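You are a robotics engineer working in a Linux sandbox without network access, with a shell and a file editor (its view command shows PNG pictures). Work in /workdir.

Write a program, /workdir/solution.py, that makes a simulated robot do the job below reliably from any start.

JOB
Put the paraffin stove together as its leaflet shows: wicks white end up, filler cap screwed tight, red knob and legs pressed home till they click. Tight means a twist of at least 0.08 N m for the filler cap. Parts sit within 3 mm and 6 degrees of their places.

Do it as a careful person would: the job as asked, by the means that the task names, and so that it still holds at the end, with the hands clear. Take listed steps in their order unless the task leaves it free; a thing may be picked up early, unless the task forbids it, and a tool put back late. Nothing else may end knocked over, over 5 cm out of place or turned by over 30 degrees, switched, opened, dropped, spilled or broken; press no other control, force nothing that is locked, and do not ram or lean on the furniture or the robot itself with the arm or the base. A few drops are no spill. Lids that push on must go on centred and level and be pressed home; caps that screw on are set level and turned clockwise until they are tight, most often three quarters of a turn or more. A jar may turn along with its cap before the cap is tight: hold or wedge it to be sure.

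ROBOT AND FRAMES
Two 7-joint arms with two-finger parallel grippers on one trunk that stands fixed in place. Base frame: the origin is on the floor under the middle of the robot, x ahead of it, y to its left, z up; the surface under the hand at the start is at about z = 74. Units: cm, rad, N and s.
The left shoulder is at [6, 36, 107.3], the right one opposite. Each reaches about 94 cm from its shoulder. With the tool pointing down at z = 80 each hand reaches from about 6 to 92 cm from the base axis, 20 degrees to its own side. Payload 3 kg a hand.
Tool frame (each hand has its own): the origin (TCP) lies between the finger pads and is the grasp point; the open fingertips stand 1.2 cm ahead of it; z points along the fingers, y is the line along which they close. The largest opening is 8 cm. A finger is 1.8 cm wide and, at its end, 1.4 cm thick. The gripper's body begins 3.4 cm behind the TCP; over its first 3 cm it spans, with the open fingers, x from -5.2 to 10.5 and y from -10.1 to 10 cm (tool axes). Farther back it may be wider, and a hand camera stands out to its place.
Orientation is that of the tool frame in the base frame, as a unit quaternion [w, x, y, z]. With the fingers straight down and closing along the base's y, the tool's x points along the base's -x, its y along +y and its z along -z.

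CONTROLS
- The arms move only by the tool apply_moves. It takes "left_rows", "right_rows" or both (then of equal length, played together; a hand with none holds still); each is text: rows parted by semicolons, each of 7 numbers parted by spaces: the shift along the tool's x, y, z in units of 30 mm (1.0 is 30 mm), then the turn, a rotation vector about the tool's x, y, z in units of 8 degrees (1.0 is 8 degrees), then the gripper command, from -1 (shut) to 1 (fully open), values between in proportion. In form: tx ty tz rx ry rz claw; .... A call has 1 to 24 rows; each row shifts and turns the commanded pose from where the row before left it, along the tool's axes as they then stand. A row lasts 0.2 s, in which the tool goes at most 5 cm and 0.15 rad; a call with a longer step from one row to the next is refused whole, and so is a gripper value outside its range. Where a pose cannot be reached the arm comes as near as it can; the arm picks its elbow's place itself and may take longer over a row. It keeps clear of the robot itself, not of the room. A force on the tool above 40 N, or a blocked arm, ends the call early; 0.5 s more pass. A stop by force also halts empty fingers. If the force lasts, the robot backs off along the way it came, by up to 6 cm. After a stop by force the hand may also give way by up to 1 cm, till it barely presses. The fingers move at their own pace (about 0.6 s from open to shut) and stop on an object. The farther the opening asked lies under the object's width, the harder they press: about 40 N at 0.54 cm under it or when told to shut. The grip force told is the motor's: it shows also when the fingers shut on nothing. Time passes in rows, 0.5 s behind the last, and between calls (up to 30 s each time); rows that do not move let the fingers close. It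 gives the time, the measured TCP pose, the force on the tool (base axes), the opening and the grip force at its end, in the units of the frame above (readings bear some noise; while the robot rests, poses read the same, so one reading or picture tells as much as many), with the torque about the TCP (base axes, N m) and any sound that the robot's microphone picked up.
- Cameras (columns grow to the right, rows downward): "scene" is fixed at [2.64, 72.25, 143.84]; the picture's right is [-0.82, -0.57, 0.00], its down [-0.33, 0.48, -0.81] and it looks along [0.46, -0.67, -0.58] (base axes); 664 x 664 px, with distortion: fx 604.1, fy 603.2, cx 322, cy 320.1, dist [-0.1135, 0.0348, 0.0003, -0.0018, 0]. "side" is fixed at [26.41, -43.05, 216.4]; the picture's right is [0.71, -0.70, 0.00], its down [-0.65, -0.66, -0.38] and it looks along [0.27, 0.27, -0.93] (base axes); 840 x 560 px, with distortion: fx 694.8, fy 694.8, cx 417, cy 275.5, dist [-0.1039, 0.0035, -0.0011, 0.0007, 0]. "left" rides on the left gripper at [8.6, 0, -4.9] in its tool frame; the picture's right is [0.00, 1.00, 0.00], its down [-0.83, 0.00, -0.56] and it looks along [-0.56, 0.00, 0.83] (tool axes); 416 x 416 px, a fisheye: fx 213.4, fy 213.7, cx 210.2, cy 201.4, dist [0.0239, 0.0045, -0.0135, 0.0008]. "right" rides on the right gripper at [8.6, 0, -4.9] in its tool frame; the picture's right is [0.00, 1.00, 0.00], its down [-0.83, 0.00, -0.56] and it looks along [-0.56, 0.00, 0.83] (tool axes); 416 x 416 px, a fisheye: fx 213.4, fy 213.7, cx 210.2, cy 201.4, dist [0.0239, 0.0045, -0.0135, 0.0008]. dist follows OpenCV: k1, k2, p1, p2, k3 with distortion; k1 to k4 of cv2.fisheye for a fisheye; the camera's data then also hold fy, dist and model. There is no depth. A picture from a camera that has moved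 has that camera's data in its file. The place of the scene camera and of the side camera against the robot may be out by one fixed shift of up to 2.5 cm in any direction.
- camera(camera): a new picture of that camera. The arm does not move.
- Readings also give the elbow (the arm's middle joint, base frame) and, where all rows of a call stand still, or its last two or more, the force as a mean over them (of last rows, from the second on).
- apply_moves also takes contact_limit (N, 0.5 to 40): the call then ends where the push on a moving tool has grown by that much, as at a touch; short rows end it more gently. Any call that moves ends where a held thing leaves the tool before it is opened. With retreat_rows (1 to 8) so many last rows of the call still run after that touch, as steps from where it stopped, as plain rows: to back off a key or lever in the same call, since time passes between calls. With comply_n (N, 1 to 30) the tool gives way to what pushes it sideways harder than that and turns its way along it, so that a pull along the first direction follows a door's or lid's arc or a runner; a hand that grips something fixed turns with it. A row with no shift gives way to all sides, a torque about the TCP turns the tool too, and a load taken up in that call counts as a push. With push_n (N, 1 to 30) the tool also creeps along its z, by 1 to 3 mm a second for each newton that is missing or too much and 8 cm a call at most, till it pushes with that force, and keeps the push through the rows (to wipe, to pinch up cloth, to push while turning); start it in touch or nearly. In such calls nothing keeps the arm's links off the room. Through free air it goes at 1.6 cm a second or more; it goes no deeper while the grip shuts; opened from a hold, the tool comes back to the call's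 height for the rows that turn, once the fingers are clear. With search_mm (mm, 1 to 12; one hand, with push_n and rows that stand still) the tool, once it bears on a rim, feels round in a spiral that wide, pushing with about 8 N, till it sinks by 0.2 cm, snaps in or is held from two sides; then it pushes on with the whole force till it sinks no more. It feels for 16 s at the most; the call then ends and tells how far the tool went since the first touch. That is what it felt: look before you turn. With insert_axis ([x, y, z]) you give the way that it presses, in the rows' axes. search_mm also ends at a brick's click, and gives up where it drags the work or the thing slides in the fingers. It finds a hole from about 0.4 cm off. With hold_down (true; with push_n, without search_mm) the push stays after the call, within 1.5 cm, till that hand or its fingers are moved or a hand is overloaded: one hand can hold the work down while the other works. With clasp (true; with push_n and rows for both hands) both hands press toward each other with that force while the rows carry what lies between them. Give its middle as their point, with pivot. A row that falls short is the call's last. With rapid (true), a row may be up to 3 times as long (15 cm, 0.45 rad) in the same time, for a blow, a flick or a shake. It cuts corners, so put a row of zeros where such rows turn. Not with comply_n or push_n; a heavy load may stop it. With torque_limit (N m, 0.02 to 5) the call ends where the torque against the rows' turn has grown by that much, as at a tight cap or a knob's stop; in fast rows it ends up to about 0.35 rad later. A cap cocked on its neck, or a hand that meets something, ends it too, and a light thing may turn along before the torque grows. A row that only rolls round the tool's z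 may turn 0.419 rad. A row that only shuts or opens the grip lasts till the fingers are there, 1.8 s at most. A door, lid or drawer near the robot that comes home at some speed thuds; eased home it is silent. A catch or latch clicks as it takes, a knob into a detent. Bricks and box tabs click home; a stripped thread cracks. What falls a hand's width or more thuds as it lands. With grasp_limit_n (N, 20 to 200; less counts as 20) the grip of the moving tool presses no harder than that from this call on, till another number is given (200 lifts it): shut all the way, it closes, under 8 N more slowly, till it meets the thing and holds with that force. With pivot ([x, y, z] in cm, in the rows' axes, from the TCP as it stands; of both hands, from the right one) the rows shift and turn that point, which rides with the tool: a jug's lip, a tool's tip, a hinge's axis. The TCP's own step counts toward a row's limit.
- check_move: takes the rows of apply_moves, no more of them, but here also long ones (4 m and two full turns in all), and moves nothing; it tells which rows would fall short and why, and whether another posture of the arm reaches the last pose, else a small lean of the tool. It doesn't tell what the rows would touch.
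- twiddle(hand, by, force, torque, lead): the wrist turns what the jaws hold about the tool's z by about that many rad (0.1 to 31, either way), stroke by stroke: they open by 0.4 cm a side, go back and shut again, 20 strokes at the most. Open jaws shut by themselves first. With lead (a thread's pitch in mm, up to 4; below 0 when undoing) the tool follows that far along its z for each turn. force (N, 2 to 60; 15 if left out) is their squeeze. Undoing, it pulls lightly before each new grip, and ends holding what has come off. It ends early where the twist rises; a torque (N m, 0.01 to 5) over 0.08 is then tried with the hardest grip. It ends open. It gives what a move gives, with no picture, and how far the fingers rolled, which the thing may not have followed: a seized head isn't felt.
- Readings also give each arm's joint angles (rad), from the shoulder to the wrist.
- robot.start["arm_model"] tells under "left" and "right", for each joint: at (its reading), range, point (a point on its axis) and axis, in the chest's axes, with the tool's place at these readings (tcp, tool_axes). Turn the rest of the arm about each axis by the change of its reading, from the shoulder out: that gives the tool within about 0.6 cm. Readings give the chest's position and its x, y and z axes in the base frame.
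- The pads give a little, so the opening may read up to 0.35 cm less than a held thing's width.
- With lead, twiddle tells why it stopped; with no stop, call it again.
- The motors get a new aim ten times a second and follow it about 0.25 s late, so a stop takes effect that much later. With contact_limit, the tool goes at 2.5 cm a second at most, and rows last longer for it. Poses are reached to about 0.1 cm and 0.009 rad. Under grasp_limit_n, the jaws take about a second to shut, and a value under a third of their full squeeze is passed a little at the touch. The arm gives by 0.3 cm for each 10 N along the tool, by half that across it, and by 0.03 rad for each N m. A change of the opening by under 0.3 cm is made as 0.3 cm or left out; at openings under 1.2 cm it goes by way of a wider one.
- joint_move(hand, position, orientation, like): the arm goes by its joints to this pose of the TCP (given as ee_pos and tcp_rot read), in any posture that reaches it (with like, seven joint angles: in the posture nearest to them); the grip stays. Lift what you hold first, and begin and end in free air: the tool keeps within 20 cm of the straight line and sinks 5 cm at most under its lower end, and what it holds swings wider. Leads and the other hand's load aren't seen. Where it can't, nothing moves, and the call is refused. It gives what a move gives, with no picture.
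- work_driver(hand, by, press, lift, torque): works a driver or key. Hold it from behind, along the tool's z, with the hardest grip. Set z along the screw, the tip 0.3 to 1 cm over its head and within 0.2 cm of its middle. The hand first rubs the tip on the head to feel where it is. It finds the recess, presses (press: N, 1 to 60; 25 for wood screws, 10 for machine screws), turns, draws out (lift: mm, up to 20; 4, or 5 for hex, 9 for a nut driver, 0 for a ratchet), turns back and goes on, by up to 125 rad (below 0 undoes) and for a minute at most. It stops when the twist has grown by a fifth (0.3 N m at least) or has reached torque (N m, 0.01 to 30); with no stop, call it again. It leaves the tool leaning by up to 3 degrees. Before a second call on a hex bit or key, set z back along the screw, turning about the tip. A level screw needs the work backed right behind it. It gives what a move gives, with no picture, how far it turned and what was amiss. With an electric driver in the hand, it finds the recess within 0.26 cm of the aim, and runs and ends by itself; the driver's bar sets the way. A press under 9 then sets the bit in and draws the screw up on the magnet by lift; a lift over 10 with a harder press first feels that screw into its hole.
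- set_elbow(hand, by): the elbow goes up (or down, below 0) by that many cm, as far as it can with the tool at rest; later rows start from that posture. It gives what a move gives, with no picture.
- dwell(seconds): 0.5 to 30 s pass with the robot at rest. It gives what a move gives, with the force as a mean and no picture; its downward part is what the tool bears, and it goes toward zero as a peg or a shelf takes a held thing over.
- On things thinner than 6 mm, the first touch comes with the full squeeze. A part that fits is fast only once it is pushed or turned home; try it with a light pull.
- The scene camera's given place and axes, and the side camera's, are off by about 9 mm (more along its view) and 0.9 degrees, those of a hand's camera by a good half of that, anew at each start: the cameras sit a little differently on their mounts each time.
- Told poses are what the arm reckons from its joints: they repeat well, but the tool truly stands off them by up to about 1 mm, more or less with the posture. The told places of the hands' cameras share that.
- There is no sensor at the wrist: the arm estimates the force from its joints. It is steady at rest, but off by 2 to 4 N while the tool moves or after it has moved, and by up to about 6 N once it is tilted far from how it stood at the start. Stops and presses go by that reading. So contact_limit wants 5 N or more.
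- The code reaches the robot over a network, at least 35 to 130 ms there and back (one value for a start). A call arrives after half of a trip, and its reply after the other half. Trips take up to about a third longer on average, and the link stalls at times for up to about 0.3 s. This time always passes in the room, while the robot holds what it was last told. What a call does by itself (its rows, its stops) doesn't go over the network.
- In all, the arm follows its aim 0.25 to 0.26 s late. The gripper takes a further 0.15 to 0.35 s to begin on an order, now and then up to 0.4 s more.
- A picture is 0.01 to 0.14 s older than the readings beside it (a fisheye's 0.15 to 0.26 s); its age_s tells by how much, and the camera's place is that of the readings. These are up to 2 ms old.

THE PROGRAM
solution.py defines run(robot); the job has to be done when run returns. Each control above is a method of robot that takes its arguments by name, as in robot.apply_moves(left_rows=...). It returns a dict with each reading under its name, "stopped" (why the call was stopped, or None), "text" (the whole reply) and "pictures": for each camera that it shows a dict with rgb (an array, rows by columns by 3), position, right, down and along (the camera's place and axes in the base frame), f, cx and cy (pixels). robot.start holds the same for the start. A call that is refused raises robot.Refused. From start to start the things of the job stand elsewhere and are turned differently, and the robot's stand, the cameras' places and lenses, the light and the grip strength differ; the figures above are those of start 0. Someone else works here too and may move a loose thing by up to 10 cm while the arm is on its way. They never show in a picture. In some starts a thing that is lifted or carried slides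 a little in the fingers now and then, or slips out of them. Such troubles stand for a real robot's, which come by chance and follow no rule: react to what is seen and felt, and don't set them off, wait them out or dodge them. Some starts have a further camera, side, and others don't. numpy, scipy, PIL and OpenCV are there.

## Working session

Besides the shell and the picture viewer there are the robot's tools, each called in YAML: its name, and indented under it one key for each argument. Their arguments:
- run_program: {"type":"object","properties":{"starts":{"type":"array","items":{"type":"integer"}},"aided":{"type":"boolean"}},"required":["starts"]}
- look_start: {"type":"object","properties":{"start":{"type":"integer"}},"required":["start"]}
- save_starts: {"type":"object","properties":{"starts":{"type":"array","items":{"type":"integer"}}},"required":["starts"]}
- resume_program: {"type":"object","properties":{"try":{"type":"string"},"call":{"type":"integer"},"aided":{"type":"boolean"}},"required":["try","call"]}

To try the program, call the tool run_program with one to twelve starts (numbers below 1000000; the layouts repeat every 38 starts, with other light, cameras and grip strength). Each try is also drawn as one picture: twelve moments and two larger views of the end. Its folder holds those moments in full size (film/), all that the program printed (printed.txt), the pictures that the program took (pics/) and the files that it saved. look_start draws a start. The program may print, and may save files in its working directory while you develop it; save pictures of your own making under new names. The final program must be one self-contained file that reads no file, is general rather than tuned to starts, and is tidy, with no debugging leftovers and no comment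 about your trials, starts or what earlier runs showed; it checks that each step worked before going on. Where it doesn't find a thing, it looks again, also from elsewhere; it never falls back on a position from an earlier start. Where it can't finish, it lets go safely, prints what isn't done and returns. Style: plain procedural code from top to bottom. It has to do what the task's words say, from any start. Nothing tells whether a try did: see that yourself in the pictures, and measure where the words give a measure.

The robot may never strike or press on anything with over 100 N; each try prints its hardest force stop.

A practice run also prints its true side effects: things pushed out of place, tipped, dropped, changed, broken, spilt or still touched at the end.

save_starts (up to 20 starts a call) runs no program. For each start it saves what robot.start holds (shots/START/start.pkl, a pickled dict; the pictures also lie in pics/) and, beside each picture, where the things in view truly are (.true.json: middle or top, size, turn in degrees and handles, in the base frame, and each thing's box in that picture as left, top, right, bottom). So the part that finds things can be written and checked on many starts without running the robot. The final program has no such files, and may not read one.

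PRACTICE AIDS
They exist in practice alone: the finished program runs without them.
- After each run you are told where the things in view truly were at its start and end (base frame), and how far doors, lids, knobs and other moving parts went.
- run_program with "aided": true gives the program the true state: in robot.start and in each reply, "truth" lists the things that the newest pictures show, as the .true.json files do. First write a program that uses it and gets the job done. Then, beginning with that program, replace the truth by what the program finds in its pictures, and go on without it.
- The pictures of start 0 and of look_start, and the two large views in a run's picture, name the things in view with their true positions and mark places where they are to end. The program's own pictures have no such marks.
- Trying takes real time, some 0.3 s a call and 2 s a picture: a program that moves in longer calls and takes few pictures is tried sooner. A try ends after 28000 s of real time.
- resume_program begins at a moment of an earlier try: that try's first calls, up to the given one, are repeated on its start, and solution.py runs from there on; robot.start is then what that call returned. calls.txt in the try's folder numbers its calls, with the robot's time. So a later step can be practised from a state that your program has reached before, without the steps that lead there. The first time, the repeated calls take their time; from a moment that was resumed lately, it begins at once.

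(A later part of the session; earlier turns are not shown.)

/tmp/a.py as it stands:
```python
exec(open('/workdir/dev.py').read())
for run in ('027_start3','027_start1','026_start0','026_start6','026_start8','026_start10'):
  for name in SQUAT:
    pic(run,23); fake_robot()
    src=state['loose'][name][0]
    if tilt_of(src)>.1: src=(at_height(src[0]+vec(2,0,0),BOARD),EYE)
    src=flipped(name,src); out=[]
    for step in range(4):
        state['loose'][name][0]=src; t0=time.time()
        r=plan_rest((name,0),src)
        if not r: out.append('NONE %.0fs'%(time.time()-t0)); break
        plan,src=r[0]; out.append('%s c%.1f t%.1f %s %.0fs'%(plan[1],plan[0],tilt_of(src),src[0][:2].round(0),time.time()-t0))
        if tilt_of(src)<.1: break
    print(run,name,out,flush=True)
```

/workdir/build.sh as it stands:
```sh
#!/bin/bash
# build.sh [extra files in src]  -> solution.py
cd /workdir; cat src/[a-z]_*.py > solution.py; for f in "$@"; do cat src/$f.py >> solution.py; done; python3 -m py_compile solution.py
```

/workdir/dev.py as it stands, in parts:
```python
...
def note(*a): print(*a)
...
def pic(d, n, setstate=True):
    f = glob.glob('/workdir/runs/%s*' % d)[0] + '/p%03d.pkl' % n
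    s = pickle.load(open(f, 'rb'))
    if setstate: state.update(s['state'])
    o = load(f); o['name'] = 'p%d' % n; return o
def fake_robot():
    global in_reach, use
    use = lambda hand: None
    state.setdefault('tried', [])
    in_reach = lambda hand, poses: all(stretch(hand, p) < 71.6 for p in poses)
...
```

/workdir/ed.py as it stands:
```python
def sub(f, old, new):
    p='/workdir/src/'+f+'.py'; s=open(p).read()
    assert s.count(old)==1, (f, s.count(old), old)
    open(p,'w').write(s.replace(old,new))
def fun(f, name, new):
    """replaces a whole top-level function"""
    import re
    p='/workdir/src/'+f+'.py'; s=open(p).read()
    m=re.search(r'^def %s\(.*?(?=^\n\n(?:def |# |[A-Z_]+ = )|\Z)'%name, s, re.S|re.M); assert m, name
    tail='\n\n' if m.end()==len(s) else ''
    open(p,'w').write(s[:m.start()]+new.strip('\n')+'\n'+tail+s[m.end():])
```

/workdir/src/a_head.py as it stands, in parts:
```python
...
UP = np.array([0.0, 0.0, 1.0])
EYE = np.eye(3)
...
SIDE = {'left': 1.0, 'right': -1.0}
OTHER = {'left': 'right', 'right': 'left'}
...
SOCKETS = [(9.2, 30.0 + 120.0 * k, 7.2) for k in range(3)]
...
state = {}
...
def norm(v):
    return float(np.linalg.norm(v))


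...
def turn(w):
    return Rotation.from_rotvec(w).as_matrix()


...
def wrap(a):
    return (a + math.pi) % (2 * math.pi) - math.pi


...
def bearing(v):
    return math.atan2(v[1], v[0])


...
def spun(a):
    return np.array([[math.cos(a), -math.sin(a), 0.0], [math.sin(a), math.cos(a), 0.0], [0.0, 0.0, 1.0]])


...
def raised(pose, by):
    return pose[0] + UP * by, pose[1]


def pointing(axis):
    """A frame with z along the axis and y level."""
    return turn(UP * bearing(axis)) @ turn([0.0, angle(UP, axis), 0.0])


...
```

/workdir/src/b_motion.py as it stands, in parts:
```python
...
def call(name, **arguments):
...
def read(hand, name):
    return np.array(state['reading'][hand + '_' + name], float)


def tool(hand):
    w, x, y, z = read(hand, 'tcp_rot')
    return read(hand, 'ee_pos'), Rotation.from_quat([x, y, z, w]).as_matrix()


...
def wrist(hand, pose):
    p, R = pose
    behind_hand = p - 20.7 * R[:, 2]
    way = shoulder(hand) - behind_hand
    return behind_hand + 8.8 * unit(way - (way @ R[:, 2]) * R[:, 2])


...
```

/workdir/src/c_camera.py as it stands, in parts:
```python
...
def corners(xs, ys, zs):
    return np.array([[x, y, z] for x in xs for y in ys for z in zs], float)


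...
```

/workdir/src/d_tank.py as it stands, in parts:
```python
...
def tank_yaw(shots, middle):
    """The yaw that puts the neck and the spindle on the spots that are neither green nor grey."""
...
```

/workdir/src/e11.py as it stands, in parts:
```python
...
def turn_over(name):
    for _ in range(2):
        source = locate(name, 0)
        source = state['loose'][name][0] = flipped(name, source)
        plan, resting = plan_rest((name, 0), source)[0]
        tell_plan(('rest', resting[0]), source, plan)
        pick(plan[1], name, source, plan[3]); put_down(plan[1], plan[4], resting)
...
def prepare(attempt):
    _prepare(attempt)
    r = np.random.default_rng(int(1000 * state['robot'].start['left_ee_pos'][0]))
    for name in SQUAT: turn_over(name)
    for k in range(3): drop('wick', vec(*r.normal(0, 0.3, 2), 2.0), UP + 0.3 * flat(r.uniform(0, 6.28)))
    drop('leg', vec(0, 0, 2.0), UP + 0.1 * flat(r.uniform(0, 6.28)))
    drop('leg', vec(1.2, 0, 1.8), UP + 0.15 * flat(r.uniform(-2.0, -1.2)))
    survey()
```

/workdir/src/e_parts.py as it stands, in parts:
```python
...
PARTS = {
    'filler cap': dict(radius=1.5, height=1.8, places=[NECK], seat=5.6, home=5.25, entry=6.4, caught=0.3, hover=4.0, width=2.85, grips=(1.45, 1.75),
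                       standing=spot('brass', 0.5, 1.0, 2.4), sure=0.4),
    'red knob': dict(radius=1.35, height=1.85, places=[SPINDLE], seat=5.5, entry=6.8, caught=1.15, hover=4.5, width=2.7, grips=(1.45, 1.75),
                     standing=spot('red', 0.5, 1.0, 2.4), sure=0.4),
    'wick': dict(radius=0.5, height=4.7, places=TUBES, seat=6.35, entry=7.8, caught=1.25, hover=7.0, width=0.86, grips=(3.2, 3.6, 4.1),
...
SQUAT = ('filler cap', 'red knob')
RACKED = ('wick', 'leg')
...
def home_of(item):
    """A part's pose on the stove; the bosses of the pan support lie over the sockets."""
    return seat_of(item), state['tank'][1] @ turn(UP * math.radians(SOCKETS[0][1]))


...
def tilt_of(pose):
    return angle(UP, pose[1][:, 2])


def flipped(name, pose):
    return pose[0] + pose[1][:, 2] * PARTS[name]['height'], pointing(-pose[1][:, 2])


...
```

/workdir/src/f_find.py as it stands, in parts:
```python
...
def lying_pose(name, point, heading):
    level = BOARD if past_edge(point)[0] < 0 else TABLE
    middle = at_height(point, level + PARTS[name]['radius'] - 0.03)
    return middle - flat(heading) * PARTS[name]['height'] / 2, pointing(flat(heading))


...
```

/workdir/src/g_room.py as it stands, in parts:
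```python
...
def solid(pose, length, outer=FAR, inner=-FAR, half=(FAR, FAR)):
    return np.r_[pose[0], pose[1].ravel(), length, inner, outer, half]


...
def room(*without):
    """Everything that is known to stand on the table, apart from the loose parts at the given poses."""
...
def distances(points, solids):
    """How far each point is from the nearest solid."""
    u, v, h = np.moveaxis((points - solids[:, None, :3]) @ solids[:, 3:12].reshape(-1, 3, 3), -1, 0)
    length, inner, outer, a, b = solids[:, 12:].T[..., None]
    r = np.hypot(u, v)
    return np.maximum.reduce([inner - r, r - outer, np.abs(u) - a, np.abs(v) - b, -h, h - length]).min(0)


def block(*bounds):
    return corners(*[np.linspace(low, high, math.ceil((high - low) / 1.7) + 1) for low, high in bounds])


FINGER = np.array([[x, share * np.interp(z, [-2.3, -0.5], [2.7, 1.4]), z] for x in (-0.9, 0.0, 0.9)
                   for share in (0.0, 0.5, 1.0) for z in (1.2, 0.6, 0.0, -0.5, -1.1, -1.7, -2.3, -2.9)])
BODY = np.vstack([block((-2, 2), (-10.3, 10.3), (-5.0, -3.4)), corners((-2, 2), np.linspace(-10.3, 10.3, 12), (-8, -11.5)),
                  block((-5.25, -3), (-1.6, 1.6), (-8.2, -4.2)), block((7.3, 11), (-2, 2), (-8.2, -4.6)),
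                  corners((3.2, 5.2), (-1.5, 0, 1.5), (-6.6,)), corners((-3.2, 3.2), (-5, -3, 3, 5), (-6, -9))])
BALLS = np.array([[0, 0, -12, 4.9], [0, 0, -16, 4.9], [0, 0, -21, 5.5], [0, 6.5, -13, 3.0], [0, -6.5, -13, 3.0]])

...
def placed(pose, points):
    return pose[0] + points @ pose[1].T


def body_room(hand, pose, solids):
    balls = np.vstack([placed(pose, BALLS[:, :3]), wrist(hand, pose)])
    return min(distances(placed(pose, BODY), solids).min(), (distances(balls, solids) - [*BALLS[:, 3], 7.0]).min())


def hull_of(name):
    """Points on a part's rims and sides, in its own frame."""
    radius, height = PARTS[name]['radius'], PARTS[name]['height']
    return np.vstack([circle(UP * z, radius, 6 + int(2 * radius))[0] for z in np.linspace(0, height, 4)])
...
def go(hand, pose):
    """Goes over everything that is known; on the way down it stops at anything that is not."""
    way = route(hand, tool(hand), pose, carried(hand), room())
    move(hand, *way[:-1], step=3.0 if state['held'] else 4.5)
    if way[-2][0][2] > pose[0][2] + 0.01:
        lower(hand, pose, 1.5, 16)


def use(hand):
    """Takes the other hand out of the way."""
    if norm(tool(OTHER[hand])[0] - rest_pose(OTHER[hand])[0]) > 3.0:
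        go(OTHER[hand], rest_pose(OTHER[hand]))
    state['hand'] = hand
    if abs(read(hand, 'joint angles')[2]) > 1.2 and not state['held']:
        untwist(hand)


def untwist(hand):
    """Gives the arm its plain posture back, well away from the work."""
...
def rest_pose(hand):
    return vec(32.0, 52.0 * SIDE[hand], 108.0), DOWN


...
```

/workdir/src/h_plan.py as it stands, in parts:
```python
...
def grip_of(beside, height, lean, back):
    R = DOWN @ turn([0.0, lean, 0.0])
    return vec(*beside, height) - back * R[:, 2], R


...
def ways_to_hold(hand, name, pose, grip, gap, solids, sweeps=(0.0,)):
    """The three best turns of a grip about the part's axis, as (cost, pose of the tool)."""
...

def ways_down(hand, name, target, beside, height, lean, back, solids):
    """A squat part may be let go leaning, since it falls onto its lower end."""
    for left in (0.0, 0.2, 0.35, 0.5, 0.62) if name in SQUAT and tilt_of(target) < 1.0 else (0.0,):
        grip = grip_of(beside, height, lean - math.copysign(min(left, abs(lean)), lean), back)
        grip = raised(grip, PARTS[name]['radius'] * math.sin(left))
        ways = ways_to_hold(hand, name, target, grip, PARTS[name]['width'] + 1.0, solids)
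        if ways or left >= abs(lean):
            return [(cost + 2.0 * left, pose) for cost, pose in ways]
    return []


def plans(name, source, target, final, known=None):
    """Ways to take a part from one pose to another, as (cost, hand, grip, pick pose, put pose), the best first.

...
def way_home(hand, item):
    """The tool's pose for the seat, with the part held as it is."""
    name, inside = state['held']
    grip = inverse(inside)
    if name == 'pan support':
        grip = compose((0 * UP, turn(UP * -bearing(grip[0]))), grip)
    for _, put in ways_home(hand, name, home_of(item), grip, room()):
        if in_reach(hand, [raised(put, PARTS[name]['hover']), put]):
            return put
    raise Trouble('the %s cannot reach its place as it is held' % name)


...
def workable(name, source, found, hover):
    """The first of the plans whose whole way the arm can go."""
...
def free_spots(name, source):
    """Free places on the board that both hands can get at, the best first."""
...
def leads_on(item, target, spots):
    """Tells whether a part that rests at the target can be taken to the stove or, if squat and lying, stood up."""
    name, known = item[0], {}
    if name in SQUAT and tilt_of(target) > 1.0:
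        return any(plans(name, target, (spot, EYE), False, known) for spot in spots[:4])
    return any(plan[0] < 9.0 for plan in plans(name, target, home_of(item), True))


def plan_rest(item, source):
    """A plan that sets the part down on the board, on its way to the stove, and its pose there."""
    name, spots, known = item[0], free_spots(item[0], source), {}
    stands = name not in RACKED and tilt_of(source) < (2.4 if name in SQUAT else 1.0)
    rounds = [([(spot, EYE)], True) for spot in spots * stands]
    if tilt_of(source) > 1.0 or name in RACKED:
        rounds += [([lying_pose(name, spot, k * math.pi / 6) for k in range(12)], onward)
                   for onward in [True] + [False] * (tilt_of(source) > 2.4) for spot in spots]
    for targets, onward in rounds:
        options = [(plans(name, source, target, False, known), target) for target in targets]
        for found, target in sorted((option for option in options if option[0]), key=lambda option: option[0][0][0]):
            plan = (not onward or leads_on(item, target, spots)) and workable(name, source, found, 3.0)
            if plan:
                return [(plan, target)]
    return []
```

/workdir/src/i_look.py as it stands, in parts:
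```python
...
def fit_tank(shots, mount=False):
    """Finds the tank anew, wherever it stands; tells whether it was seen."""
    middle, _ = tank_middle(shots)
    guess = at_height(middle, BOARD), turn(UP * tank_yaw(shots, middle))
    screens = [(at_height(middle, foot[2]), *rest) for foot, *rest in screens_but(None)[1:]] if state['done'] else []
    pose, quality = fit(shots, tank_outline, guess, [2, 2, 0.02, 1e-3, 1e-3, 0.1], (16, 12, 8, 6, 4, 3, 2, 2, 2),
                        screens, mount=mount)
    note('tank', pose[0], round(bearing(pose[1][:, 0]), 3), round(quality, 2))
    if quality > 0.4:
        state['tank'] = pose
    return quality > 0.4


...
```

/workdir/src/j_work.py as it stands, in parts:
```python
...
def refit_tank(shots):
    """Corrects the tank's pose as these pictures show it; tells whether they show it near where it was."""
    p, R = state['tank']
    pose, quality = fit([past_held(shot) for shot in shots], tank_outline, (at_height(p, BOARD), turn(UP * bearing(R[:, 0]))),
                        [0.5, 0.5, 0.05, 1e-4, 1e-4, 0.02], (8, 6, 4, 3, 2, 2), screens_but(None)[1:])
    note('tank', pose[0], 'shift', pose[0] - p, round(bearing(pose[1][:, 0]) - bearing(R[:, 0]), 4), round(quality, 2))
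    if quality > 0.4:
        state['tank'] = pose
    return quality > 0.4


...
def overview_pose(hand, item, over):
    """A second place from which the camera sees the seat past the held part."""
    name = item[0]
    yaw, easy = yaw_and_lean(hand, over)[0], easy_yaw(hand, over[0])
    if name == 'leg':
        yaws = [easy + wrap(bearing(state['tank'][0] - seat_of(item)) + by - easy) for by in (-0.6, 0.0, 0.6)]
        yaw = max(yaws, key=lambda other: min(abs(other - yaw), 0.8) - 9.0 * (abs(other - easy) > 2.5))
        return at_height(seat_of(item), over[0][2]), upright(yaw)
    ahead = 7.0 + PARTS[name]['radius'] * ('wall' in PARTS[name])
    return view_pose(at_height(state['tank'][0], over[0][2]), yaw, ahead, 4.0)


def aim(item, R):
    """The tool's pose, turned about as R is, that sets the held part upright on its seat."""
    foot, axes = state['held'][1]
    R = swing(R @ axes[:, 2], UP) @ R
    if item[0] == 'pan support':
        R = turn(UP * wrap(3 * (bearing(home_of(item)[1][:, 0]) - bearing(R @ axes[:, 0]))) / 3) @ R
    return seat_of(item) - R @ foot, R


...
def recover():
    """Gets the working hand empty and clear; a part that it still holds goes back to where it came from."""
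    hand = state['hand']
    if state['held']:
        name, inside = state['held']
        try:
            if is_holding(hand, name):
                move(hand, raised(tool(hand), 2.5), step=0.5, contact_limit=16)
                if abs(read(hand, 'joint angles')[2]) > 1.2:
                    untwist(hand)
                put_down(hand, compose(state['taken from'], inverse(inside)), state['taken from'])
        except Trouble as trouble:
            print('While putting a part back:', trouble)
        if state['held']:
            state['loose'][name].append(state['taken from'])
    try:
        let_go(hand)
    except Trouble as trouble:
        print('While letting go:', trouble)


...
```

```bash
cd /workdir && python3 - <<'EOF'
exec(open('/workdir/ed.py').read())
sub('a_head', "turn(UP * bearing(axis)) @", "spun(bearing(axis)) @")
sub('e_parts', "turn(UP * math.radians(SOCKETS[0][1]))", "spun(math.radians(SOCKETS[0][1]))")
sub('h_plan', "turn(UP * -bearing(grip[0]))", "spun(-bearing(grip[0]))")
sub('i_look', "turn(UP * tank_yaw(shots, middle))", "spun(tank_yaw(shots, middle))")
sub('j_work', "turn(UP * bearing(R[:, 0]))", "spun(bearing(R[:, 0]))")
sub('j_work', "turn(UP * wrap(3 * (bearing(home_of(item)[1][:, 0]) - bearing(R @ axes[:, 0]))) / 3)", "spun(wrap(3 * (bearing(home_of(item)[1][:, 0]) - bearing(R @ axes[:, 0]))) / 3)")
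fun('h_plan','ways_down','''
def ways_down(hand, name, target, beside, height, lean, back, solids):
    """A squat part may be let go a little short of its resting pose, since it tips the rest of the way."""
    lying = tilt_of(target) > 1.0
    plumb = math.copysign(lying * math.pi / 2, lean)
    for left in (0.0, 0.15, 0.3) + (0.45, 0.62) * (not lying) if name in SQUAT else (0.0,):
        grip = grip_of(beside, height, lean + np.clip(plumb - lean, -left, left), back)
        rest = raised(target, PARTS[name]['radius'] * math.sin(left))
        ways = ways_to_hold(hand, name, rest, grip, PARTS[name]['width'] + 1.0, solids)
        if ways or left >= abs(plumb - lean):
            return [(cost + 2.0 * left, pose) for cost, pose in ways]
    return []
''')
fun('h_plan','plan_rest','''
def plan_rest(item, source):
    """A plan that sets the part down on the board, on its way to the stove, and its pose there."""
    name, spots, known = item[0], free_spots(item[0], source), {}
    standing = [[(spot, EYE)] for spot in spots]
    lying = [[lying_pose(name, spot, k * math.pi / 6) for k in range(12)] for spot in spots]
    if tilt_of(source) > 2.4:
        choices = lying + [[flipped(name, (spot, EYE))] for spot in spots if norm(spot - source[0]) > 8.0]
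    elif tilt_of(source) > 1.0 or name in RACKED:
        choices = standing * (name in SQUAT) + lying
    else:
        choices = standing
    for targets in choices:
        options = [(plans(name, source, target, False, known), target) for target in targets]
        for found, target in sorted((option for option in options if option[0]), key=lambda option: option[0][0][0]):
            plan = (tilt_of(source) > 2.4 or leads_on(item, target, spots)) and workable(name, source, found, 3.0)
            if plan:
                return [(plan, target)]
    return []
''')
sub('j_work', """    name = item[0]
    for _ in range(4):
        source = locate""", """    name = item[0]
    for _ in range(6):
        source = locate""")
EOF
sed -i 's/range(4):/range(5):/' /tmp/a.py; timeout 560 python3 /tmp/a.py
```

```text
027_start3 filler cap ['left c8.3 t1.6 [50. 15.] 4s', 'left c10.8 t0.0 [57. 17.] 4s']
027_start3 red knob ['left c6.1 t1.6 [60. 26.] 7s', 'left c1.6 t1.6 [51. 14.] 3s', 'right c5.9 t0.0 [51. 15.] 2s']
027_start1 filler cap ['right c6.5 t1.6 [50. 15.] 8s', 'right c6.0 t1.6 [50. 14.] 9s', 'right c7.1 t0.0 [51.  9.] 5s']
027_start1 red knob ['left c10.4 t1.6 [76. 11.] 4s', 'left c3.9 t1.6 [66. 11.] 11s', 'left c7.5 t0.0 [76. 10.] 1s']
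026_start0 filler cap ['right c5.4 t1.6 [46. 12.] 3s', 'left c4.5 t0.0 [47. 12.] 5s']
026_start0 red knob ['right c3.9 t1.6 [46. 12.] 5s', 'left c5.5 t0.0 [47. 11.] 3s']
026_start6 filler cap ['right c6.9 t1.6 [42. 22.] 4s', 'right c5.2 t1.6 [43. 23.] 3s', 'left c7.5 t0.0 [ 58. -14.] 4s']
026_start6 red knob ['NONE 3s']
026_start8 filler cap ['right c5.9 t1.6 [48. 17.] 6s', 'right c11.7 t0.0 [62. 17.] 1s']
026_start8 red knob ['left c4.8 t1.6 [57. 19.] 6s', 'left c2.5 t1.6 [56. 18.] 8s', 'right c6.2 t0.0 [47. 11.] 3s']
026_start10 filler cap ['left c5.0 t1.6 [44. 11.] 3s', 'left c6.6 t0.0 [45. 12.] 2s']
026_start10 red knob ['left c3.2 t1.6 [44. -2.] 10s', 'right c5.4 t0.0 [45. -2.] 3s']
```

```bash
cd /workdir && ./build.sh dbg e11 e12
```

```text
(no output)
```

run_program:
  starts: [3,22]
  aided: true

```text
start 3: the program ran to its end; ended at 509 s after 193 calls; force stops 0; side effects: none; picture: runs/028_start3/film.png
truly, at the start (base frame, cm): stove tank middle [61.5, -0.5, 79.1], turned -86.0 degrees; wick middle [53.8, -18.6, 77.5], turned -86.0 degrees; wick middle [54.2, -22.6, 77.5], turned -86.0 degrees; wick middle [54.5, -26.6, 77.5], turned -86.0 degrees; wick middle [54.8, -30.6, 77.5], turned -86.0 degrees; wick middle [58.8, -18.3, 77.5], turned -86.0 degrees; wick middle [59.1, -22.2, 77.5], turned -86.0 degrees; wick middle [59.4, -26.2, 77.5], turned -86.0 degrees; heat shield middle [71.8, -38.7, 80.0], turned 4.0 degrees; wick middle [59.8, -30.2, 77.5], turned -86.0 degrees; inner flame sleeve middle [53.0, -39.0, 79.5], turned -15.0 degrees; outer flame sleeve middle [76.3, -17.9, 79.3], turned -86.0 degrees; pan support middle [75.7, 32.3, 76.6], turned -97.0 degrees; stove leg middle [50.4, 32.2, 81.5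], turned -86.0 degrees; stove leg middle [50.8, 26.8, 81.5], turned -86.0 degrees; filler cap middle [49.7, 21.8, 76.1], turned 65.0 degrees
truly, at the end (base frame, cm): stove tank middle [61.5, -0.5, 79.1], turned -86.0 degrees; wick middle [53.8, -18.6, 77.5], turned -86.0 degrees; wick middle [54.2, -22.6, 77.5], turned -86.0 degrees; wick middle [54.5, -26.6, 77.5], turned -86.0 degrees; wick middle [54.8, -30.6, 77.5], turned -86.0 degrees; wick middle [58.8, -18.2, 77.5], turned -86.0 degrees; wick middle [59.1, -22.2, 77.5], turned -86.0 degrees; wick middle [59.4, -26.2, 77.5], turned -86.0 degrees; heat shield middle [71.8, -38.7, 80.0], turned 4.0 degrees; wick middle [59.8, -30.2, 77.5], turned -86.0 degrees; inner flame sleeve middle [53.0, -39.0, 79.5], turned -15.0 degrees; outer flame sleeve middle [76.3, -17.9, 79.3], turned -86.0 degrees; pan support middle [75.7, 32.3, 76.6], turned -97.0 degrees; stove leg middle [50.4, 32.2, 81.5], turned -86.0 degrees; stove leg middle [51.3, 27.4, 81.5], turned -70.0 degrees; filler cap middle [51.1, 16.9, 76.1], turned -122.0 degrees
Trying again: stopped in row 14 (right hand): the force on the tool changed by as much as was asked; the commanded pose now lies on the row's line, as far along as the tool got
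Trying again: stopped in row 6 (right hand): the force on the tool changed by as much as was asked; the commanded pose now lies on the row's line, as far along as the tool got
Stopped: too many tries have failed
Not done: filler cap, red knob, wick, inner sleeve, outer sleeve, heat shield, leg, pan support

start 22: the program ran to its end; ended at 816 s after 306 calls; force stops 0; side effects: none; picture: runs/028_start22/film.png
truly, at the start (base frame, cm): stove tank middle [62.1, 14.8, 79.1], turned 175.0 degrees; wick middle [41.3, -5.1, 77.5], turned -94.0 degrees; wick middle [41.0, -9.1, 77.5], turned -94.0 degrees; wick middle [40.7, -13.1, 77.5], turned -94.0 degrees; wick middle [40.5, -17.1, 77.5], turned -94.0 degrees; wick middle [46.3, -5.4, 77.5], turned -94.0 degrees; wick middle [46.0, -9.4, 77.5], turned -94.0 degrees; wick middle [45.7, -13.4, 77.5], turned -94.0 degrees; heat shield middle [66.3, -30.2, 79.6], turned 9.0 degrees; wick middle [45.4, -17.4, 77.5], turned -94.0 degrees; inner flame sleeve middle [42.5, -30.5, 79.5], turned -110.0 degrees; outer flame sleeve middle [58.7, -7.1, 79.3], turned 135.0 degrees; pan support middle [68.8, 45.9, 76.6], turned -105.0 degrees; stove leg middle [45.4, 45.7, 81.5], turned -94.0 degrees; stove leg middle [45.1, 40.3, 81.5], turned -94.0 degrees; filler cap middle [38.9, 9.2, 76.1], turned -91.0 degrees
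truly, at the end (base frame, cm): stove tank middle [62.1, 14.8, 79.1], turned 175.0 degrees; wick middle [41.3, -5.1, 77.5], turned -94.0 degrees; wick middle [41.0, -9.1, 77.5], turned -94.0 degrees; wick middle [40.7, -13.1, 77.5], turned -94.0 degrees; wick middle [40.5, -17.1, 77.5], turned -94.0 degrees; wick middle [46.3, -5.4, 77.5], turned -94.0 degrees; wick middle [46.0, -9.4, 77.5], turned -94.0 degrees; wick middle [45.7, -13.4, 77.5], turned -94.0 degrees; heat shield middle [66.3, -30.2, 79.6], turned 9.0 degrees; wick middle [45.4, -17.4, 77.5], turned -94.0 degrees; inner flame sleeve middle [42.5, -30.5, 79.5], turned -110.0 degrees; outer flame sleeve middle [58.7, -7.1, 79.3], turned 135.0 degrees; pan support middle [68.8, 45.9, 76.6], turned -105.0 degrees; stove leg middle [45.4, 45.7, 81.5], turned -94.0 degrees; stove leg middle [45.1, 40.3, 81.5], turned -94.0 degrees; filler cap middle [42.1, 16.5, 76.1], turned 76.0 degrees
Trying again: the right hand did not get to its place
Trying again: the right hand did not get to its place
Stopped: too many tries have failed
Not done: filler cap, red knob, wick, inner sleeve, outer sleeve, heat shield, leg, pan support
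```

```bash
cd /workdir && for s in 3 22; do awk '$1>=105' runs/028_start$s/log.txt | grep -vE "stock (wick|inner|outer|heat|leg|pan)| end | grip " | sed 's/array//g; s/  */ /g' | cut -c1-210 | head -48; echo; done
```

```text
 120 p23 stock filler cap [49.67, 21.65, 75.2] t0.00 q0.61 s0.92;
 120 p23 top filler cap [([0.09, 0.73]), ([0.08, 0.66]), ([0.02, 0.73])]
 138 p24 pick filler cap [49.64 21.74 77. ] shift [-0.04 0.09 0. ] 0.55
 168 p24 down [0. 0. 0.]
 197 p27 stock filler cap [49.61, 15.22, 76.66] t1.57 q0.83 s0.93;
 238 p30 pick filler cap [49.55 15.24 76.65] shift [-0.05 0.02 -0. ] 0.79
 264 p30 TROUBLE () stopped in row 14 (right hand): the force on the tool changed by as much as was asked; the commanded pose now lies on the row's line, as far along as the tool got 
 280 p30 down [ 0.04 -0.01 -0.05]
 331 p40 tank [61.4 -0.57 75.19] shift [-0. -0. -0.02] -0.0002 0.81
 331 p40 stock filler cap [49.82, 15.11, 76.66] t1.57 q0.83 s0.74;
 331 p40 stock red knob [58.61, 43.67, 74.0] t0.00 q0.60 s0.97;
 331 p40 rod leg 292 [84.96 38.27 74.84] [ 0.65 -0.76 -0. ] [0.39, 0.36, 0.39, 0.45, 0.47, 0.48]
 331 p40 rod leg 288 [ 95.92 -12.78 82.15] [0.11 0.44 0.89] [0.33, 0.27, 0.29, 0.34, 0.27, 0.33]
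 331 p40 rod leg 286 [ 88.71 -25.84 78.43] [-0.72 0.16 0.67] [0.38, 0.3, 0.36, 0.4, 0.43, 0.33]
 331 p40 rod leg 279 [ 84.72 -27.76 77.68] [-0.49 0.49 0.72] [0.37, 0.36, 0.38, 0.33, 0.34, 0.36]
 372 p43 stock filler cap [49.87, 15.13, 76.67] t1.57 q0.84 s0.92;
 408 p46 pick filler cap [49.9 15.13 76.67] shift [0.02 0. 0. ] 0.86
 435 p46 down [ 0.03 -0.02 -0.03]
 463 p49 stock filler cap [51.11, 16.86, 75.19] t0.00 q0.74 s0.92;
 463 p49 top filler cap [([0.21, 0.64]), ([0.5 , 0.63]), ([0.33, 0.59])]
 492 p50 pick filler cap [50.99 16.86 76.99] shift [-0.11 -0.01 -0. ] 0.82
 499 p50 TROUBLE () stopped in row 6 (right hand): the force on the tool changed by as much as was asked; the commanded pose now lies on the row's line, as far along as the tool got 

 124 p23 stock filler cap [38.88, 9.19, 75.19] t0.00 q0.52 s0.88;
 124 p23 top filler cap [([0.17, 0.63]), ([0.06, 0.63]), ([0.04, 0.63])]
 150 p24 pick filler cap [38.91 9.38 76.99] shift [ 0.03 0.19 -0. ] 0.63
 176 p24 down [ 0.06 -0.02 -0.05]
 209 p27 stock filler cap [42.93, 16.49, 76.65] t1.57 q0.72 s0.94;
 245 p30 pick filler cap [41.38 17.41 76.63] shift [-0.02 -0.01 0. ] 0.96
 272 p30 down [-0.02 -0.02 -0.37]
 282 p30 NOTE untwist [ 0.16 -0.98 -0.6 2.72 -0.5 1.33 -0.08] [ 32.04 52.03 108.06] None
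 307 p33 stock red knob [45.01, 7.84, 75.2] t0.00 q0.90 s0.79;
 307 p33 top red knob [([0.01, 0.63]), ([0.1 , 0.62]), ([0.01, 0.63])]
 340 p33 NOTE untwist [-0.54 -0.8 -0.01 2.75 -0.01 1.19 -0.55] [ 32.02 -52. 108.01] None
 368 p38 NOTE untwist [ 0.16 -0.98 -0.6 2.72 -0.5 1.33 -0.08] [ 32.01 51.97 107.99] None
 385 p43 tank [62.06 14.79 75.19] shift [ 0.02 0.01 -0.02] 0.0006 0.83
 385 p43 stock filler cap [41.52, 15.51, 75.21] t0.00 q0.83 s0.87;
 385 p43 stock red knob [45.02, 7.88, 75.2] t0.00 q0.78 s0.95;
 420 p46 stock filler cap [41.55, 15.4, 75.19] t0.00 q0.84 s0.88;
 420 p46 top filler cap [([0.2 , 0.63]), ([0.65, 0.62]), ([0.27, 0.63])]
 449 p47 pick filler cap [41.53 15.56 76.99] shift [-0.02 0.16 -0. ] 0.79
 475 p47 down [-0.05 -0.01 -0.07]
 501 p48 NOTE untwist [ 0.16 -0.97 -0.6 2.72 -0.5 1.33 -0.09] [ 32.02 52.03 108.01] None
 515 p50 stock filler cap [42.64, 16.08, 76.67] t1.57 q0.95 s0.90;
 556 p53 pick filler cap [42.63 16.2 76.67] shift [-0.01 0.12 -0. ] 0.84
 585 p53 down [-0. 0.04 -0.03]
 615 p54 NOTE untwist [ 0.19 -0.99 -0.62 2.72 -0.53 1.35 -0.06] [ 32.02 52.01 107.99] None
 630 p56 stock red knob [45.01, 7.85, 75.19] t0.00 q0.87 s0.71;
 630 p56 top red knob [([0.14, 0.62]), ([0.1 , 0.62]), ([0.01, 0.62])]
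 655 p57 pick red knob [45.01 7.97 77.04] shift [-0. 0.12 -0. ] 0.79
 681 p57 down [-0.03 0.03 0. ]
 708 p58 NOTE untwist [ 0.16 -0.98 -0.6 2.72 -0.51 1.33 -0.08] [ 31.98 51.97 108.03] None
 722 p60 stock red knob [41.86, 7.69, 76.52] t1.57 q0.75 s0.80;
 765 p63 pick red knob [41.9 7.82 76.53] shift [0. 0.09 0. ] 0.83
 788 p63 NOTE untwist [-0.54 -0.81 -0.01 2.75 -0. 1.19 -0.55] [ 31.97 -51.99 108. ] None
 803 p63 down [-0.03 -0.01 0.12]
```

```bash
cd /workdir && grep -hE "TROUBLE|PLAN" runs/028_start22/log.txt runs/028_start3/log.txt | sed 's/array//g; s/  */ /g' | cut -c1-330; awk '$1>=255 && $1<=266 || $1>=492 && $1<=500' runs/028_start3/joints.txt | cut -d' ' -f1-2,4-21;  awk '$1>=307 && $1<=336' runs/028_start22/joints.txt | cut -d' ' -f1-2,4-13,18-21
```

```text
 137 p23 PLAN ('rest', ([41.6 , 16.87, 76.67])) right cost 2.94 src [38.88 9.19 76.99] tilt 3.14 grip [0. 0. 1.75] lean 0.80 yaws 2.06 -0.52 stretch 57.3 56.1
 234 p29 PLAN ('rest', ([42.38, 16.42, 75.2 ])) left cost 6.97 src [41.4 17.42 76.63] tilt 1.57 grip [-0.48 0. 1.58] lean 1.30 yaws -0.54 0.87 stretch 39.4 34.2
 319 p33 PLAN ('rest', ([42.3 , 7.66, 76.52])) right cost 4.07 src [45.01 7.84 77.05] tilt 3.14 grip [0. 0. 1.75] lean 0.80 yaws 2.65 -0.52 stretch 50.6 48.6
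 328 p33 TROUBLE () the right hand did not get to its place right hand out of reach, approached as far as the arm can: row 1 (row 1: joint 1 at its end (1 is at the shoulder); short by 2.2 cm and 0.105 rad)
 436 p46 PLAN ('rest', ([41.6 , 16.87, 76.67])) right cost 3.06 src [41.55 15.4 76.99] tilt 3.14 grip [0. 0. 1.75] lean 0.80 yaws 2.49 -0.52 stretch 58.0 56.1
 546 p52 PLAN ('rest', ([42.38, 16.42, 75.2 ])) right cost 4.13 src [42.64 16.08 76.67] tilt 1.57 grip [0.22 0. 1.56] lean 1.10 yaws -0.53 2.79 stretch 56.1 55.7
 641 p56 PLAN ('rest', ([42.3 , 7.66, 76.52])) right cost 4.00 src [45.01 7.85 77.04] tilt 3.14 grip [0. 0. 1.75] lean 0.80 yaws 2.60 -0.52 stretch 51.3 48.6
 753 p62 PLAN ('rest', ([42.07, 8.1 , 76.52])) right cost 1.69 src [41.9 7.73 76.53] tilt 1.57 grip [0.48 0. 0.78] lean 1.87 yaws 2.62 1.05 stretch 48.3 54.4
 776 p63 TROUBLE () the right hand did not get to its place right hand out of reach, approached as far as the arm can: row 10 (row 10: joint 1 at its end (1 is at the shoulder); short by 0.3 cm and 0.052 rad)
 120 p23 PLAN ('rest', ([50.22, 15.49, 76.67])) left cost 8.32 src [49.67 21.65 77. ] tilt 3.14 grip [0.57 0. 2.01] lean 0.80 yaws -1.84 1.09 stretch 42.9 38.6
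 223 p29 PLAN ('rest', ([50.67, 16.27, 75.2 ])) right cost 9.25 src [49.61 15.22 76.65] tilt 1.57 grip [0.77 0. 1.66] lean 1.30 yaws 4.13 2.44 stretch 66.4 63.4
 264 p30 TROUBLE () stopped in row 14 (right hand): the force on the tool changed by as much as was asked; the commanded pose now lies on the row's line, as far along as the tool got 
 391 p45 PLAN ('rest', ([50.67, 16.27, 75.2 ])) left cost 7.00 src [49.88 15.13 76.66] tilt 1.57 grip [-0.2 0. 1.6] lean 0.95 yaws 0.97 -2.09 stretch 45.4 43.4
 477 p49 PLAN ('rest', ([49.89, 16.72, 76.67])) right cost 3.39 src [51.11 16.86 76.99] tilt 3.14 grip [0. 0. 1.75] lean 0.80 yaws 2.77 -0.52 stretch 59.5 60.0
 499 p50 TROUBLE () stopped in row 6 (right hand): the force on the tool changed by as much as was asked; the commanded pose now lies on the row's line, as far along as the tool got 
258 right 1.424 0.894 -0.485 1.511 -0.522 1.028 -1.019 50.270 17.010 84.780 0.122 0.857 -0.322 0.384 14.090 -7.690 121.380 
260 right 1.428 0.873 -0.487 1.518 -0.525 1.037 -1.026 50.210 16.980 85.790 0.122 0.857 -0.323 0.383 13.900 -7.890 122.000 
264 right 1.408 0.906 -0.468 1.522 -0.529 0.969 -0.986 50.310 17.280 83.180 0.103 0.861 -0.327 0.377 14.390 -7.590 120.990 
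266 right 1.414 0.857 -0.471 1.538 -0.536 0.997 -1.005 50.250 17.290 85.690 0.104 0.861 -0.327 0.376 14.190 -8.200 122.380 
492 right 1.248 0.833 -0.305 1.665 -0.901 0.737 -1.016 51.090 16.790 80.620 0.063 0.907 -0.166 0.381 17.500 -9.590 122.790 
494 right 1.250 0.838 -0.305 1.656 -0.895 0.747 -1.011 51.040 16.860 80.580 0.066 0.905 -0.172 0.383 17.400 -9.490 122.600 
496 right 1.248 0.860 -0.318 1.672 -0.932 0.677 -0.949 51.030 16.610 78.770 0.045 0.908 -0.172 0.380 17.710 -9.220 122.000 
497 right 1.246 0.848 -0.311 1.670 -0.923 0.707 -0.979 51.080 16.550 79.460 0.056 0.907 -0.168 0.382 17.590 -9.410 122.310 
499 right 1.244 0.852 -0.314 1.676 -0.934 0.674 -0.941 51.050 16.760 79.140 0.039 0.907 -0.176 0.380 17.700 -9.410 122.220 
307 left 1.930 0.876 -1.264 2.340 1.183 0.915 0.115 45.960 8.170 83.850 4.270 9.010 125.600 
319 left 1.934 0.951 -2.580 2.724 0.463 1.316 -0.981 32.000 51.960 108.110 2.380 14.210 131.280 
321 right 0.639 -1.365 -0.869 2.665 -0.850 1.681 0.272 32.080 -52.050 107.850 -14.200 -58.810 119.000 
326 right 2.857 -1.066 -1.663 2.206 -1.716 1.731 -0.546 44.020 2.910 91.570 35.190 -36.010 121.900 
328 right 2.857 -1.321 -1.580 2.210 -1.894 1.958 -0.609 44.140 3.190 91.360 37.700 -36.700 115.010 short
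330 right 2.841 -1.283 -1.482 2.197 -1.824 2.000 -0.653 44.120 3.190 96.400 37.190 -37.100 117.000 
335 right 0.710 -1.445 -0.862 2.712 -0.887 1.703 0.278 32.330 -49.530 107.320 -13.210 -60.700 116.600 
```

```bash
cd /workdir && cat > /tmp/a.py <<'EOF'
exec(open('/workdir/dev.py').read())
def P(p,q): return np.array(p), Rotation.from_quat([*q[1:],q[0]]).as_matrix()
for n,pose in ((30,P([50.27,17.01,84.78],[0.122,0.857,-0.322,0.384])),(30,P([50.31,17.28,83.18],[0.103,0.861,-0.327,0.377])),(50,P([51.03,16.61,78.77],[0.045,0.908,-0.172,0.380]))):
    s=pic('028_start3',n); print([(t['centre'],t['tilt']) for t in s['truth'] if 'leg' in t['name']], [p[0].round(1) for p in state['loose']['leg']])
    for leg in state['loose']['leg']:
        ax=(np.linspace(leg[0],leg[0]+leg[1][:,2]*12.6,5)-pose[0])@pose[1]
        if np.abs(ax[:,1]).min()<13: print(' leg in tool frame',ax.round(1).tolist())
    print(' room',body_room('right',pose,room()))
EOF
python3 /tmp/a.py
```

```text
[([50.4, 32.2, 81.5], 0), ([50.8, 26.8, 81.5], 0)] [array([50. , 37.8, 75.2]), array([50.8, 26.8, 75.2]), array([50.4, 32.3, 75.2])]
 leg in tool frame [[-11.3, -7.5, 2.3], [-9.0, -7.6, 0.2], [-6.6, -7.7, -1.9], [-4.3, -7.8, -4.1], [-2.0, -7.9, -6.2]]
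 leg in tool frame [[-14.0, -11.4, -0.5], [-11.7, -11.5, -2.6], [-9.4, -11.6, -4.7], [-7.1, -11.8, -6.8], [-4.7, -11.9, -9.0]]
 room 0.5779977232545163
[([50.4, 32.2, 81.5], 0), ([50.8, 26.8, 81.5], 0)] [array([50. , 37.8, 75.2]), array([50.8, 26.8, 75.2]), array([50.4, 32.3, 75.2])]
 leg in tool frame [[-10.1, -7.1, 1.8], [-7.8, -7.3, -0.4], [-5.6, -7.5, -2.6], [-3.3, -7.7, -4.8], [-1.1, -7.9, -7.0]]
 leg in tool frame [[-13.0, -11.0, -0.8], [-10.7, -11.2, -3.0], [-8.5, -11.5, -5.2], [-6.2, -11.7, -7.4], [-4.0, -11.9, -9.5]]
 room 0.40170005449956425
[([50.4, 32.2, 81.5], 0), ([51.4, 27.6, 81.5], 11)] [array([50. , 37.7, 75.2]), array([50.4, 32.2, 75.2]), array([90.1, 33.7, 73.5])]
 room 2.7327077250540563
```

```bash
cd /workdir && python3 - <<'EOF'
exec(open('/workdir/ed.py').read())
sub('g_room', '''def block(*bounds):
    return corners(*[np.linspace(low, high, math.ceil((high - low) / 1.7) + 1) for low, high in bounds])
''', '''def block(*bounds):
    """Points on a box's faces, so close together that no leg fits between them."""
    points = corners(*[np.linspace(low, high, math.ceil((high - low) / 1.3) + 1) for low, high in bounds])
    return points[np.isclose(points[:, :, None], bounds).any((1, 2))]
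''')
sub('g_room', '''BODY = np.vstack([block((-2, 2), (-10.3, 10.3), (-5.0, -3.4)), corners((-2, 2), np.linspace(-10.3, 10.3, 12), (-8, -11.5)),
                  block((-5.25, -3), (-1.6, 1.6), (-8.2, -4.2)), block((7.3, 11), (-2, 2), (-8.2, -4.6)),
                  corners((3.2, 5.2), (-1.5, 0, 1.5), (-6.6,)), corners((-3.2, 3.2), (-5, -3, 3, 5), (-6, -9))])
''', '''BODY = np.vstack([block((-2, 2), (-10.3, 10.3), (-11.1, -3.4)), block((-3.2, 3.2), (-5, 5), (-11.1, -6)),
                  block((-5.25, -3), (-1.6, 1.6), (-8.1, -4.2)), block((7.2, 11), (-1.9, 1.9), (-8.2, -4.6)),
                  block((3.2, 7.1), (-1.3, 1.3), (-9.2, -6.6))])
''')
sub('g_room', '''    """How far each point is from the nearest solid."""
    u, v, h = np.moveaxis((points - solids[:, None, :3]) @ solids[:, 3:12].reshape(-1, 3, 3), -1, 0)
    length, inner, outer, a, b = solids[:, 12:].T[..., None]
    r = np.hypot(u, v)
    return np.maximum.reduce([inner - r, r - outer, np.abs(u) - a, np.abs(v) - b, -h, h - length]).min(0)
''', '''    """How far each point is from the nearest solid."""
    return each_distance(points, solids).min(0)


def each_distance(points, solids):
    u, v, h = np.moveaxis((points - solids[:, None, :3]) @ solids[:, 3:12].reshape(-1, 3, 3), -1, 0)
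    length, inner, outer, a, b = solids[:, 12:].T[..., None]
    r = np.hypot(u, v)
    return np.maximum.reduce([inner - r, r - outer, np.abs(u) - a, np.abs(v) - b, -h, h - length])
''')
fun('g_room','body_room','''
def body_room(hand, pose, solids):
    """The least distance of the hand's body and the wrist from the solids."""
    balls = np.vstack([placed(pose, BALLS[:, :3]), wrist(hand, pose)])
    least = (distances(balls, solids) - [*BALLS[:, 3], 7.0]).min()
    near = each_distance(placed(pose, BODY[::16]), solids).min(1) < 7.0
    return min(least, distances(placed(pose, BODY), solids[near]).min() if near.any() else 3.0)
''')
fun('g_room','use','''
def use(hand):
    """Takes the other hand out of the way and gives this one its plain posture if it has wound itself up."""
    if norm(tool(OTHER[hand])[0] - rest_pose(OTHER[hand])[0]) > 3.0:
        park(OTHER[hand])
    state['hand'] = hand
    if wound_up(hand) > 1.2 and not state['held']:
        park(hand)
''')
fun('g_room','untwist','''
def wound_up(hand):
    return abs(read(hand, 'joint angles')[2])


def park(hand):
    """Brings the hand well away from the work, in the arm's plain posture."""
    p, R = rest_pose(hand)
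    go(hand, (p, R))
    if wound_up(hand) > 0.7:
        call('joint_move', hand=hand, position=list(p), orientation=[0.0, 0.0, 1.0, 0.0],
             like=[0.55 * SIDE[hand], -0.8, 0.0, 2.75, 0.0, 1.2, 0.55 * SIDE[hand]])
        note('untwist', read(hand, 'joint angles'), tool(hand)[0], state['reading']['stopped'])
''')
sub('j_work', """                if abs(read(hand, 'joint angles')[2]) > 1.2:
                    untwist(hand)
""", """                if wound_up(hand) > 0.7:
                    park(hand)
""")
sub('e11', "for name in SQUAT: turn_over(name)", "if state['tank'][0][1] > 10: turn_over('red knob')")
EOF
cat > /tmp/a.py <<'EOF'
exec(open('/workdir/dev.py').read())
from scipy.spatial import cKDTree
print(len(BODY), cKDTree(BODY[::16]).query(BODY)[0].max())
pic('027_start3',23); fake_robot()
for name in PARTS:
    t0=time.time(); src=state['loose'][name][0]; f=plans(name,src,home_of((name,0)),True); print(name,len(f),f and round(f[0][0],2),round(time.time()-t0,1))
    for k in range(len(PARTS[name]['places'])): state['done'].add((name,k))
    state['loose'][name]=[]
EOF
python3 /tmp/a.py; ./build.sh dbg e11 e12
```

```text
690 4.637529948989848
filler cap 168 3.31 2.0
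red knob 48 1.14 0.5
wick 144 0.72 1.0
inner sleeve 27 0.57 0.2
outer sleeve 90 0.73 0.4
heat shield 72 0.65 0.3
leg 27 0.5 0.1
pan support 82 0.87 0.1
```

```bash
cd /workdir && sed -i 's/solids).min(1) < 7.0/solids).min(1) < 7.5/' src/g_room.py && ./build.sh dbg e11 e12
```

```text
(no output)
```

run_program:
  starts: [3,22]
  aided: true

```text
start 3: the program ran to its end; ended at 1034 s after 452 calls; force stops 0; side effects: none; picture: runs/029_start3/film.png
truly, at the start (base frame, cm): stove tank middle [61.5, -0.5, 79.1], turned -86.0 degrees; wick middle [53.8, -18.6, 77.5], turned -86.0 degrees; wick middle [54.2, -22.6, 77.5], turned -86.0 degrees; wick middle [54.5, -26.6, 77.5], turned -86.0 degrees; wick middle [54.8, -30.6, 77.5], turned -86.0 degrees; wick middle [58.8, -18.3, 77.5], turned -86.0 degrees; wick middle [59.1, -22.2, 77.5], turned -86.0 degrees; wick middle [59.4, -26.2, 77.5], turned -86.0 degrees; heat shield middle [71.8, -38.7, 80.0], turned 4.0 degrees; wick middle [59.8, -30.2, 77.5], turned -86.0 degrees; inner flame sleeve middle [53.0, -39.0, 79.5], turned -15.0 degrees; outer flame sleeve middle [76.3, -17.9, 79.3], turned -86.0 degrees; pan support middle [75.7, 32.3, 76.6], turned -97.0 degrees; stove leg middle [50.4, 32.2, 81.5], turned -86.0 degrees; stove leg middle [50.8, 26.8, 81.5], turned -86.0 degrees; filler cap middle [49.7, 21.8, 76.1], turned 65.0 degrees
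truly, at the end (base frame, cm): stove tank middle [61.5, -0.5, 79.1], turned -86.0 degrees; wick middle [52.1, -10.4, 75.7], turned -72.0 degrees; wick middle [63.2, -4.0, 83.9], turned -70.0 degrees; wick middle [64.9, 1.3, 83.9], turned -61.0 degrees; wick middle [59.7, 3.0, 83.9], turned -73.0 degrees; wick middle [61.6, -18.2, 76.6], turned -94.0 degrees; wick middle [58.1, -22.2, 78.0], turned -98.0 degrees; wick middle [65.1, -1.7, 83.9], turned -104.0 degrees; heat shield middle [71.8, -38.7, 80.0], turned 4.0 degrees; wick middle [62.7, 3.2, 83.9], turned 15.0 degrees; inner flame sleeve middle [53.0, -39.0, 79.5], turned -15.0 degrees; outer flame sleeve middle [76.3, -17.9, 79.3], turned -86.0 degrees; pan support middle [75.7, 32.3, 76.6], turned -97.0 degrees; stove leg middle [63.2, 26.7, 75.8], turned 6.0 degrees; stove leg middle [50.8, 26.8, 81.5], turned -87.0 degrees; filler cap middle [49.7, 21.8, 76.1], turned 65.0 degrees
Trying again: there is no way to take the wick
Trying again: there is no way to take the wick
Trying again: there is no way to take the wick
Trying again: there is no way to take the wick
Trying again: there is no way to take the wick
Stopped: too many tries have failed
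Not done: filler cap, red knob, wick, inner sleeve, outer sleeve, heat shield, leg, pan support

start 22: the program ran to its end; ended at 1298 s after 557 calls; force stops 0; side effects: none; picture: runs/029_start22/film.png
truly, at the start (base frame, cm): stove tank middle [62.1, 14.8, 79.1], turned 175.0 degrees; wick middle [41.3, -5.1, 77.5], turned -94.0 degrees; wick middle [41.0, -9.1, 77.5], turned -94.0 degrees; wick middle [40.7, -13.1, 77.5], turned -94.0 degrees; wick middle [40.5, -17.1, 77.5], turned -94.0 degrees; wick middle [46.3, -5.4, 77.5], turned -94.0 degrees; wick middle [46.0, -9.4, 77.5], turned -94.0 degrees; wick middle [45.7, -13.4, 77.5], turned -94.0 degrees; heat shield middle [66.3, -30.2, 79.6], turned 9.0 degrees; wick middle [45.4, -17.4, 77.5], turned -94.0 degrees; inner flame sleeve middle [42.5, -30.5, 79.5], turned -110.0 degrees; outer flame sleeve middle [58.7, -7.1, 79.3], turned 135.0 degrees; pan support middle [68.8, 45.9, 76.6], turned -105.0 degrees; stove leg middle [45.4, 45.7, 81.5], turned -94.0 degrees; stove leg middle [45.1, 40.3, 81.5], turned -94.0 degrees; filler cap middle [38.9, 9.2, 76.1], turned -91.0 degrees
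truly, at the end (base frame, cm): stove tank middle [62.1, 14.8, 79.1], turned 175.0 degrees; wick middle [58.4, 13.7, 83.9], turned -95.0 degrees; wick middle [60.3, 11.3, 83.9], turned -62.0 degrees; wick middle [65.5, 12.9, 83.9], turned -84.0 degrees; wick middle [63.9, 18.2, 83.9], turned -52.0 degrees; wick middle [46.9, -7.7, 76.9], turned -159.0 degrees; wick middle [46.8, 3.5, 75.7], turned 120.0 degrees; wick middle [63.2, 11.1, 83.9], turned -35.0 degrees; heat shield middle [66.3, -30.2, 79.6], turned 9.0 degrees; wick middle [65.8, 15.9, 83.9], turned -63.0 degrees; inner flame sleeve middle [42.5, -30.5, 79.5], turned -110.0 degrees; outer flame sleeve middle [58.7, -7.1, 79.3], turned 135.0 degrees; pan support middle [68.8, 45.9, 76.6], turned -105.0 degrees; stove leg middle [58.2, 39.8, 75.8], turned 6.0 degrees; stove leg middle [45.1, 39.8, 81.5], turned -98.0 degrees; filler cap middle [38.9, 9.2, 76.1], turned -91.0 degrees
Trying again: there is no way to take the wick
Trying again: there is no way to take the wick
Trying again: there is no way to take the wick
Trying again: there is no way to take the wick
Trying again: there is no way to take the wick
Stopped: too many tries have failed
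Not done: filler cap, red knob, wick, inner sleeve, outer sleeve, heat shield, leg, pan support
```

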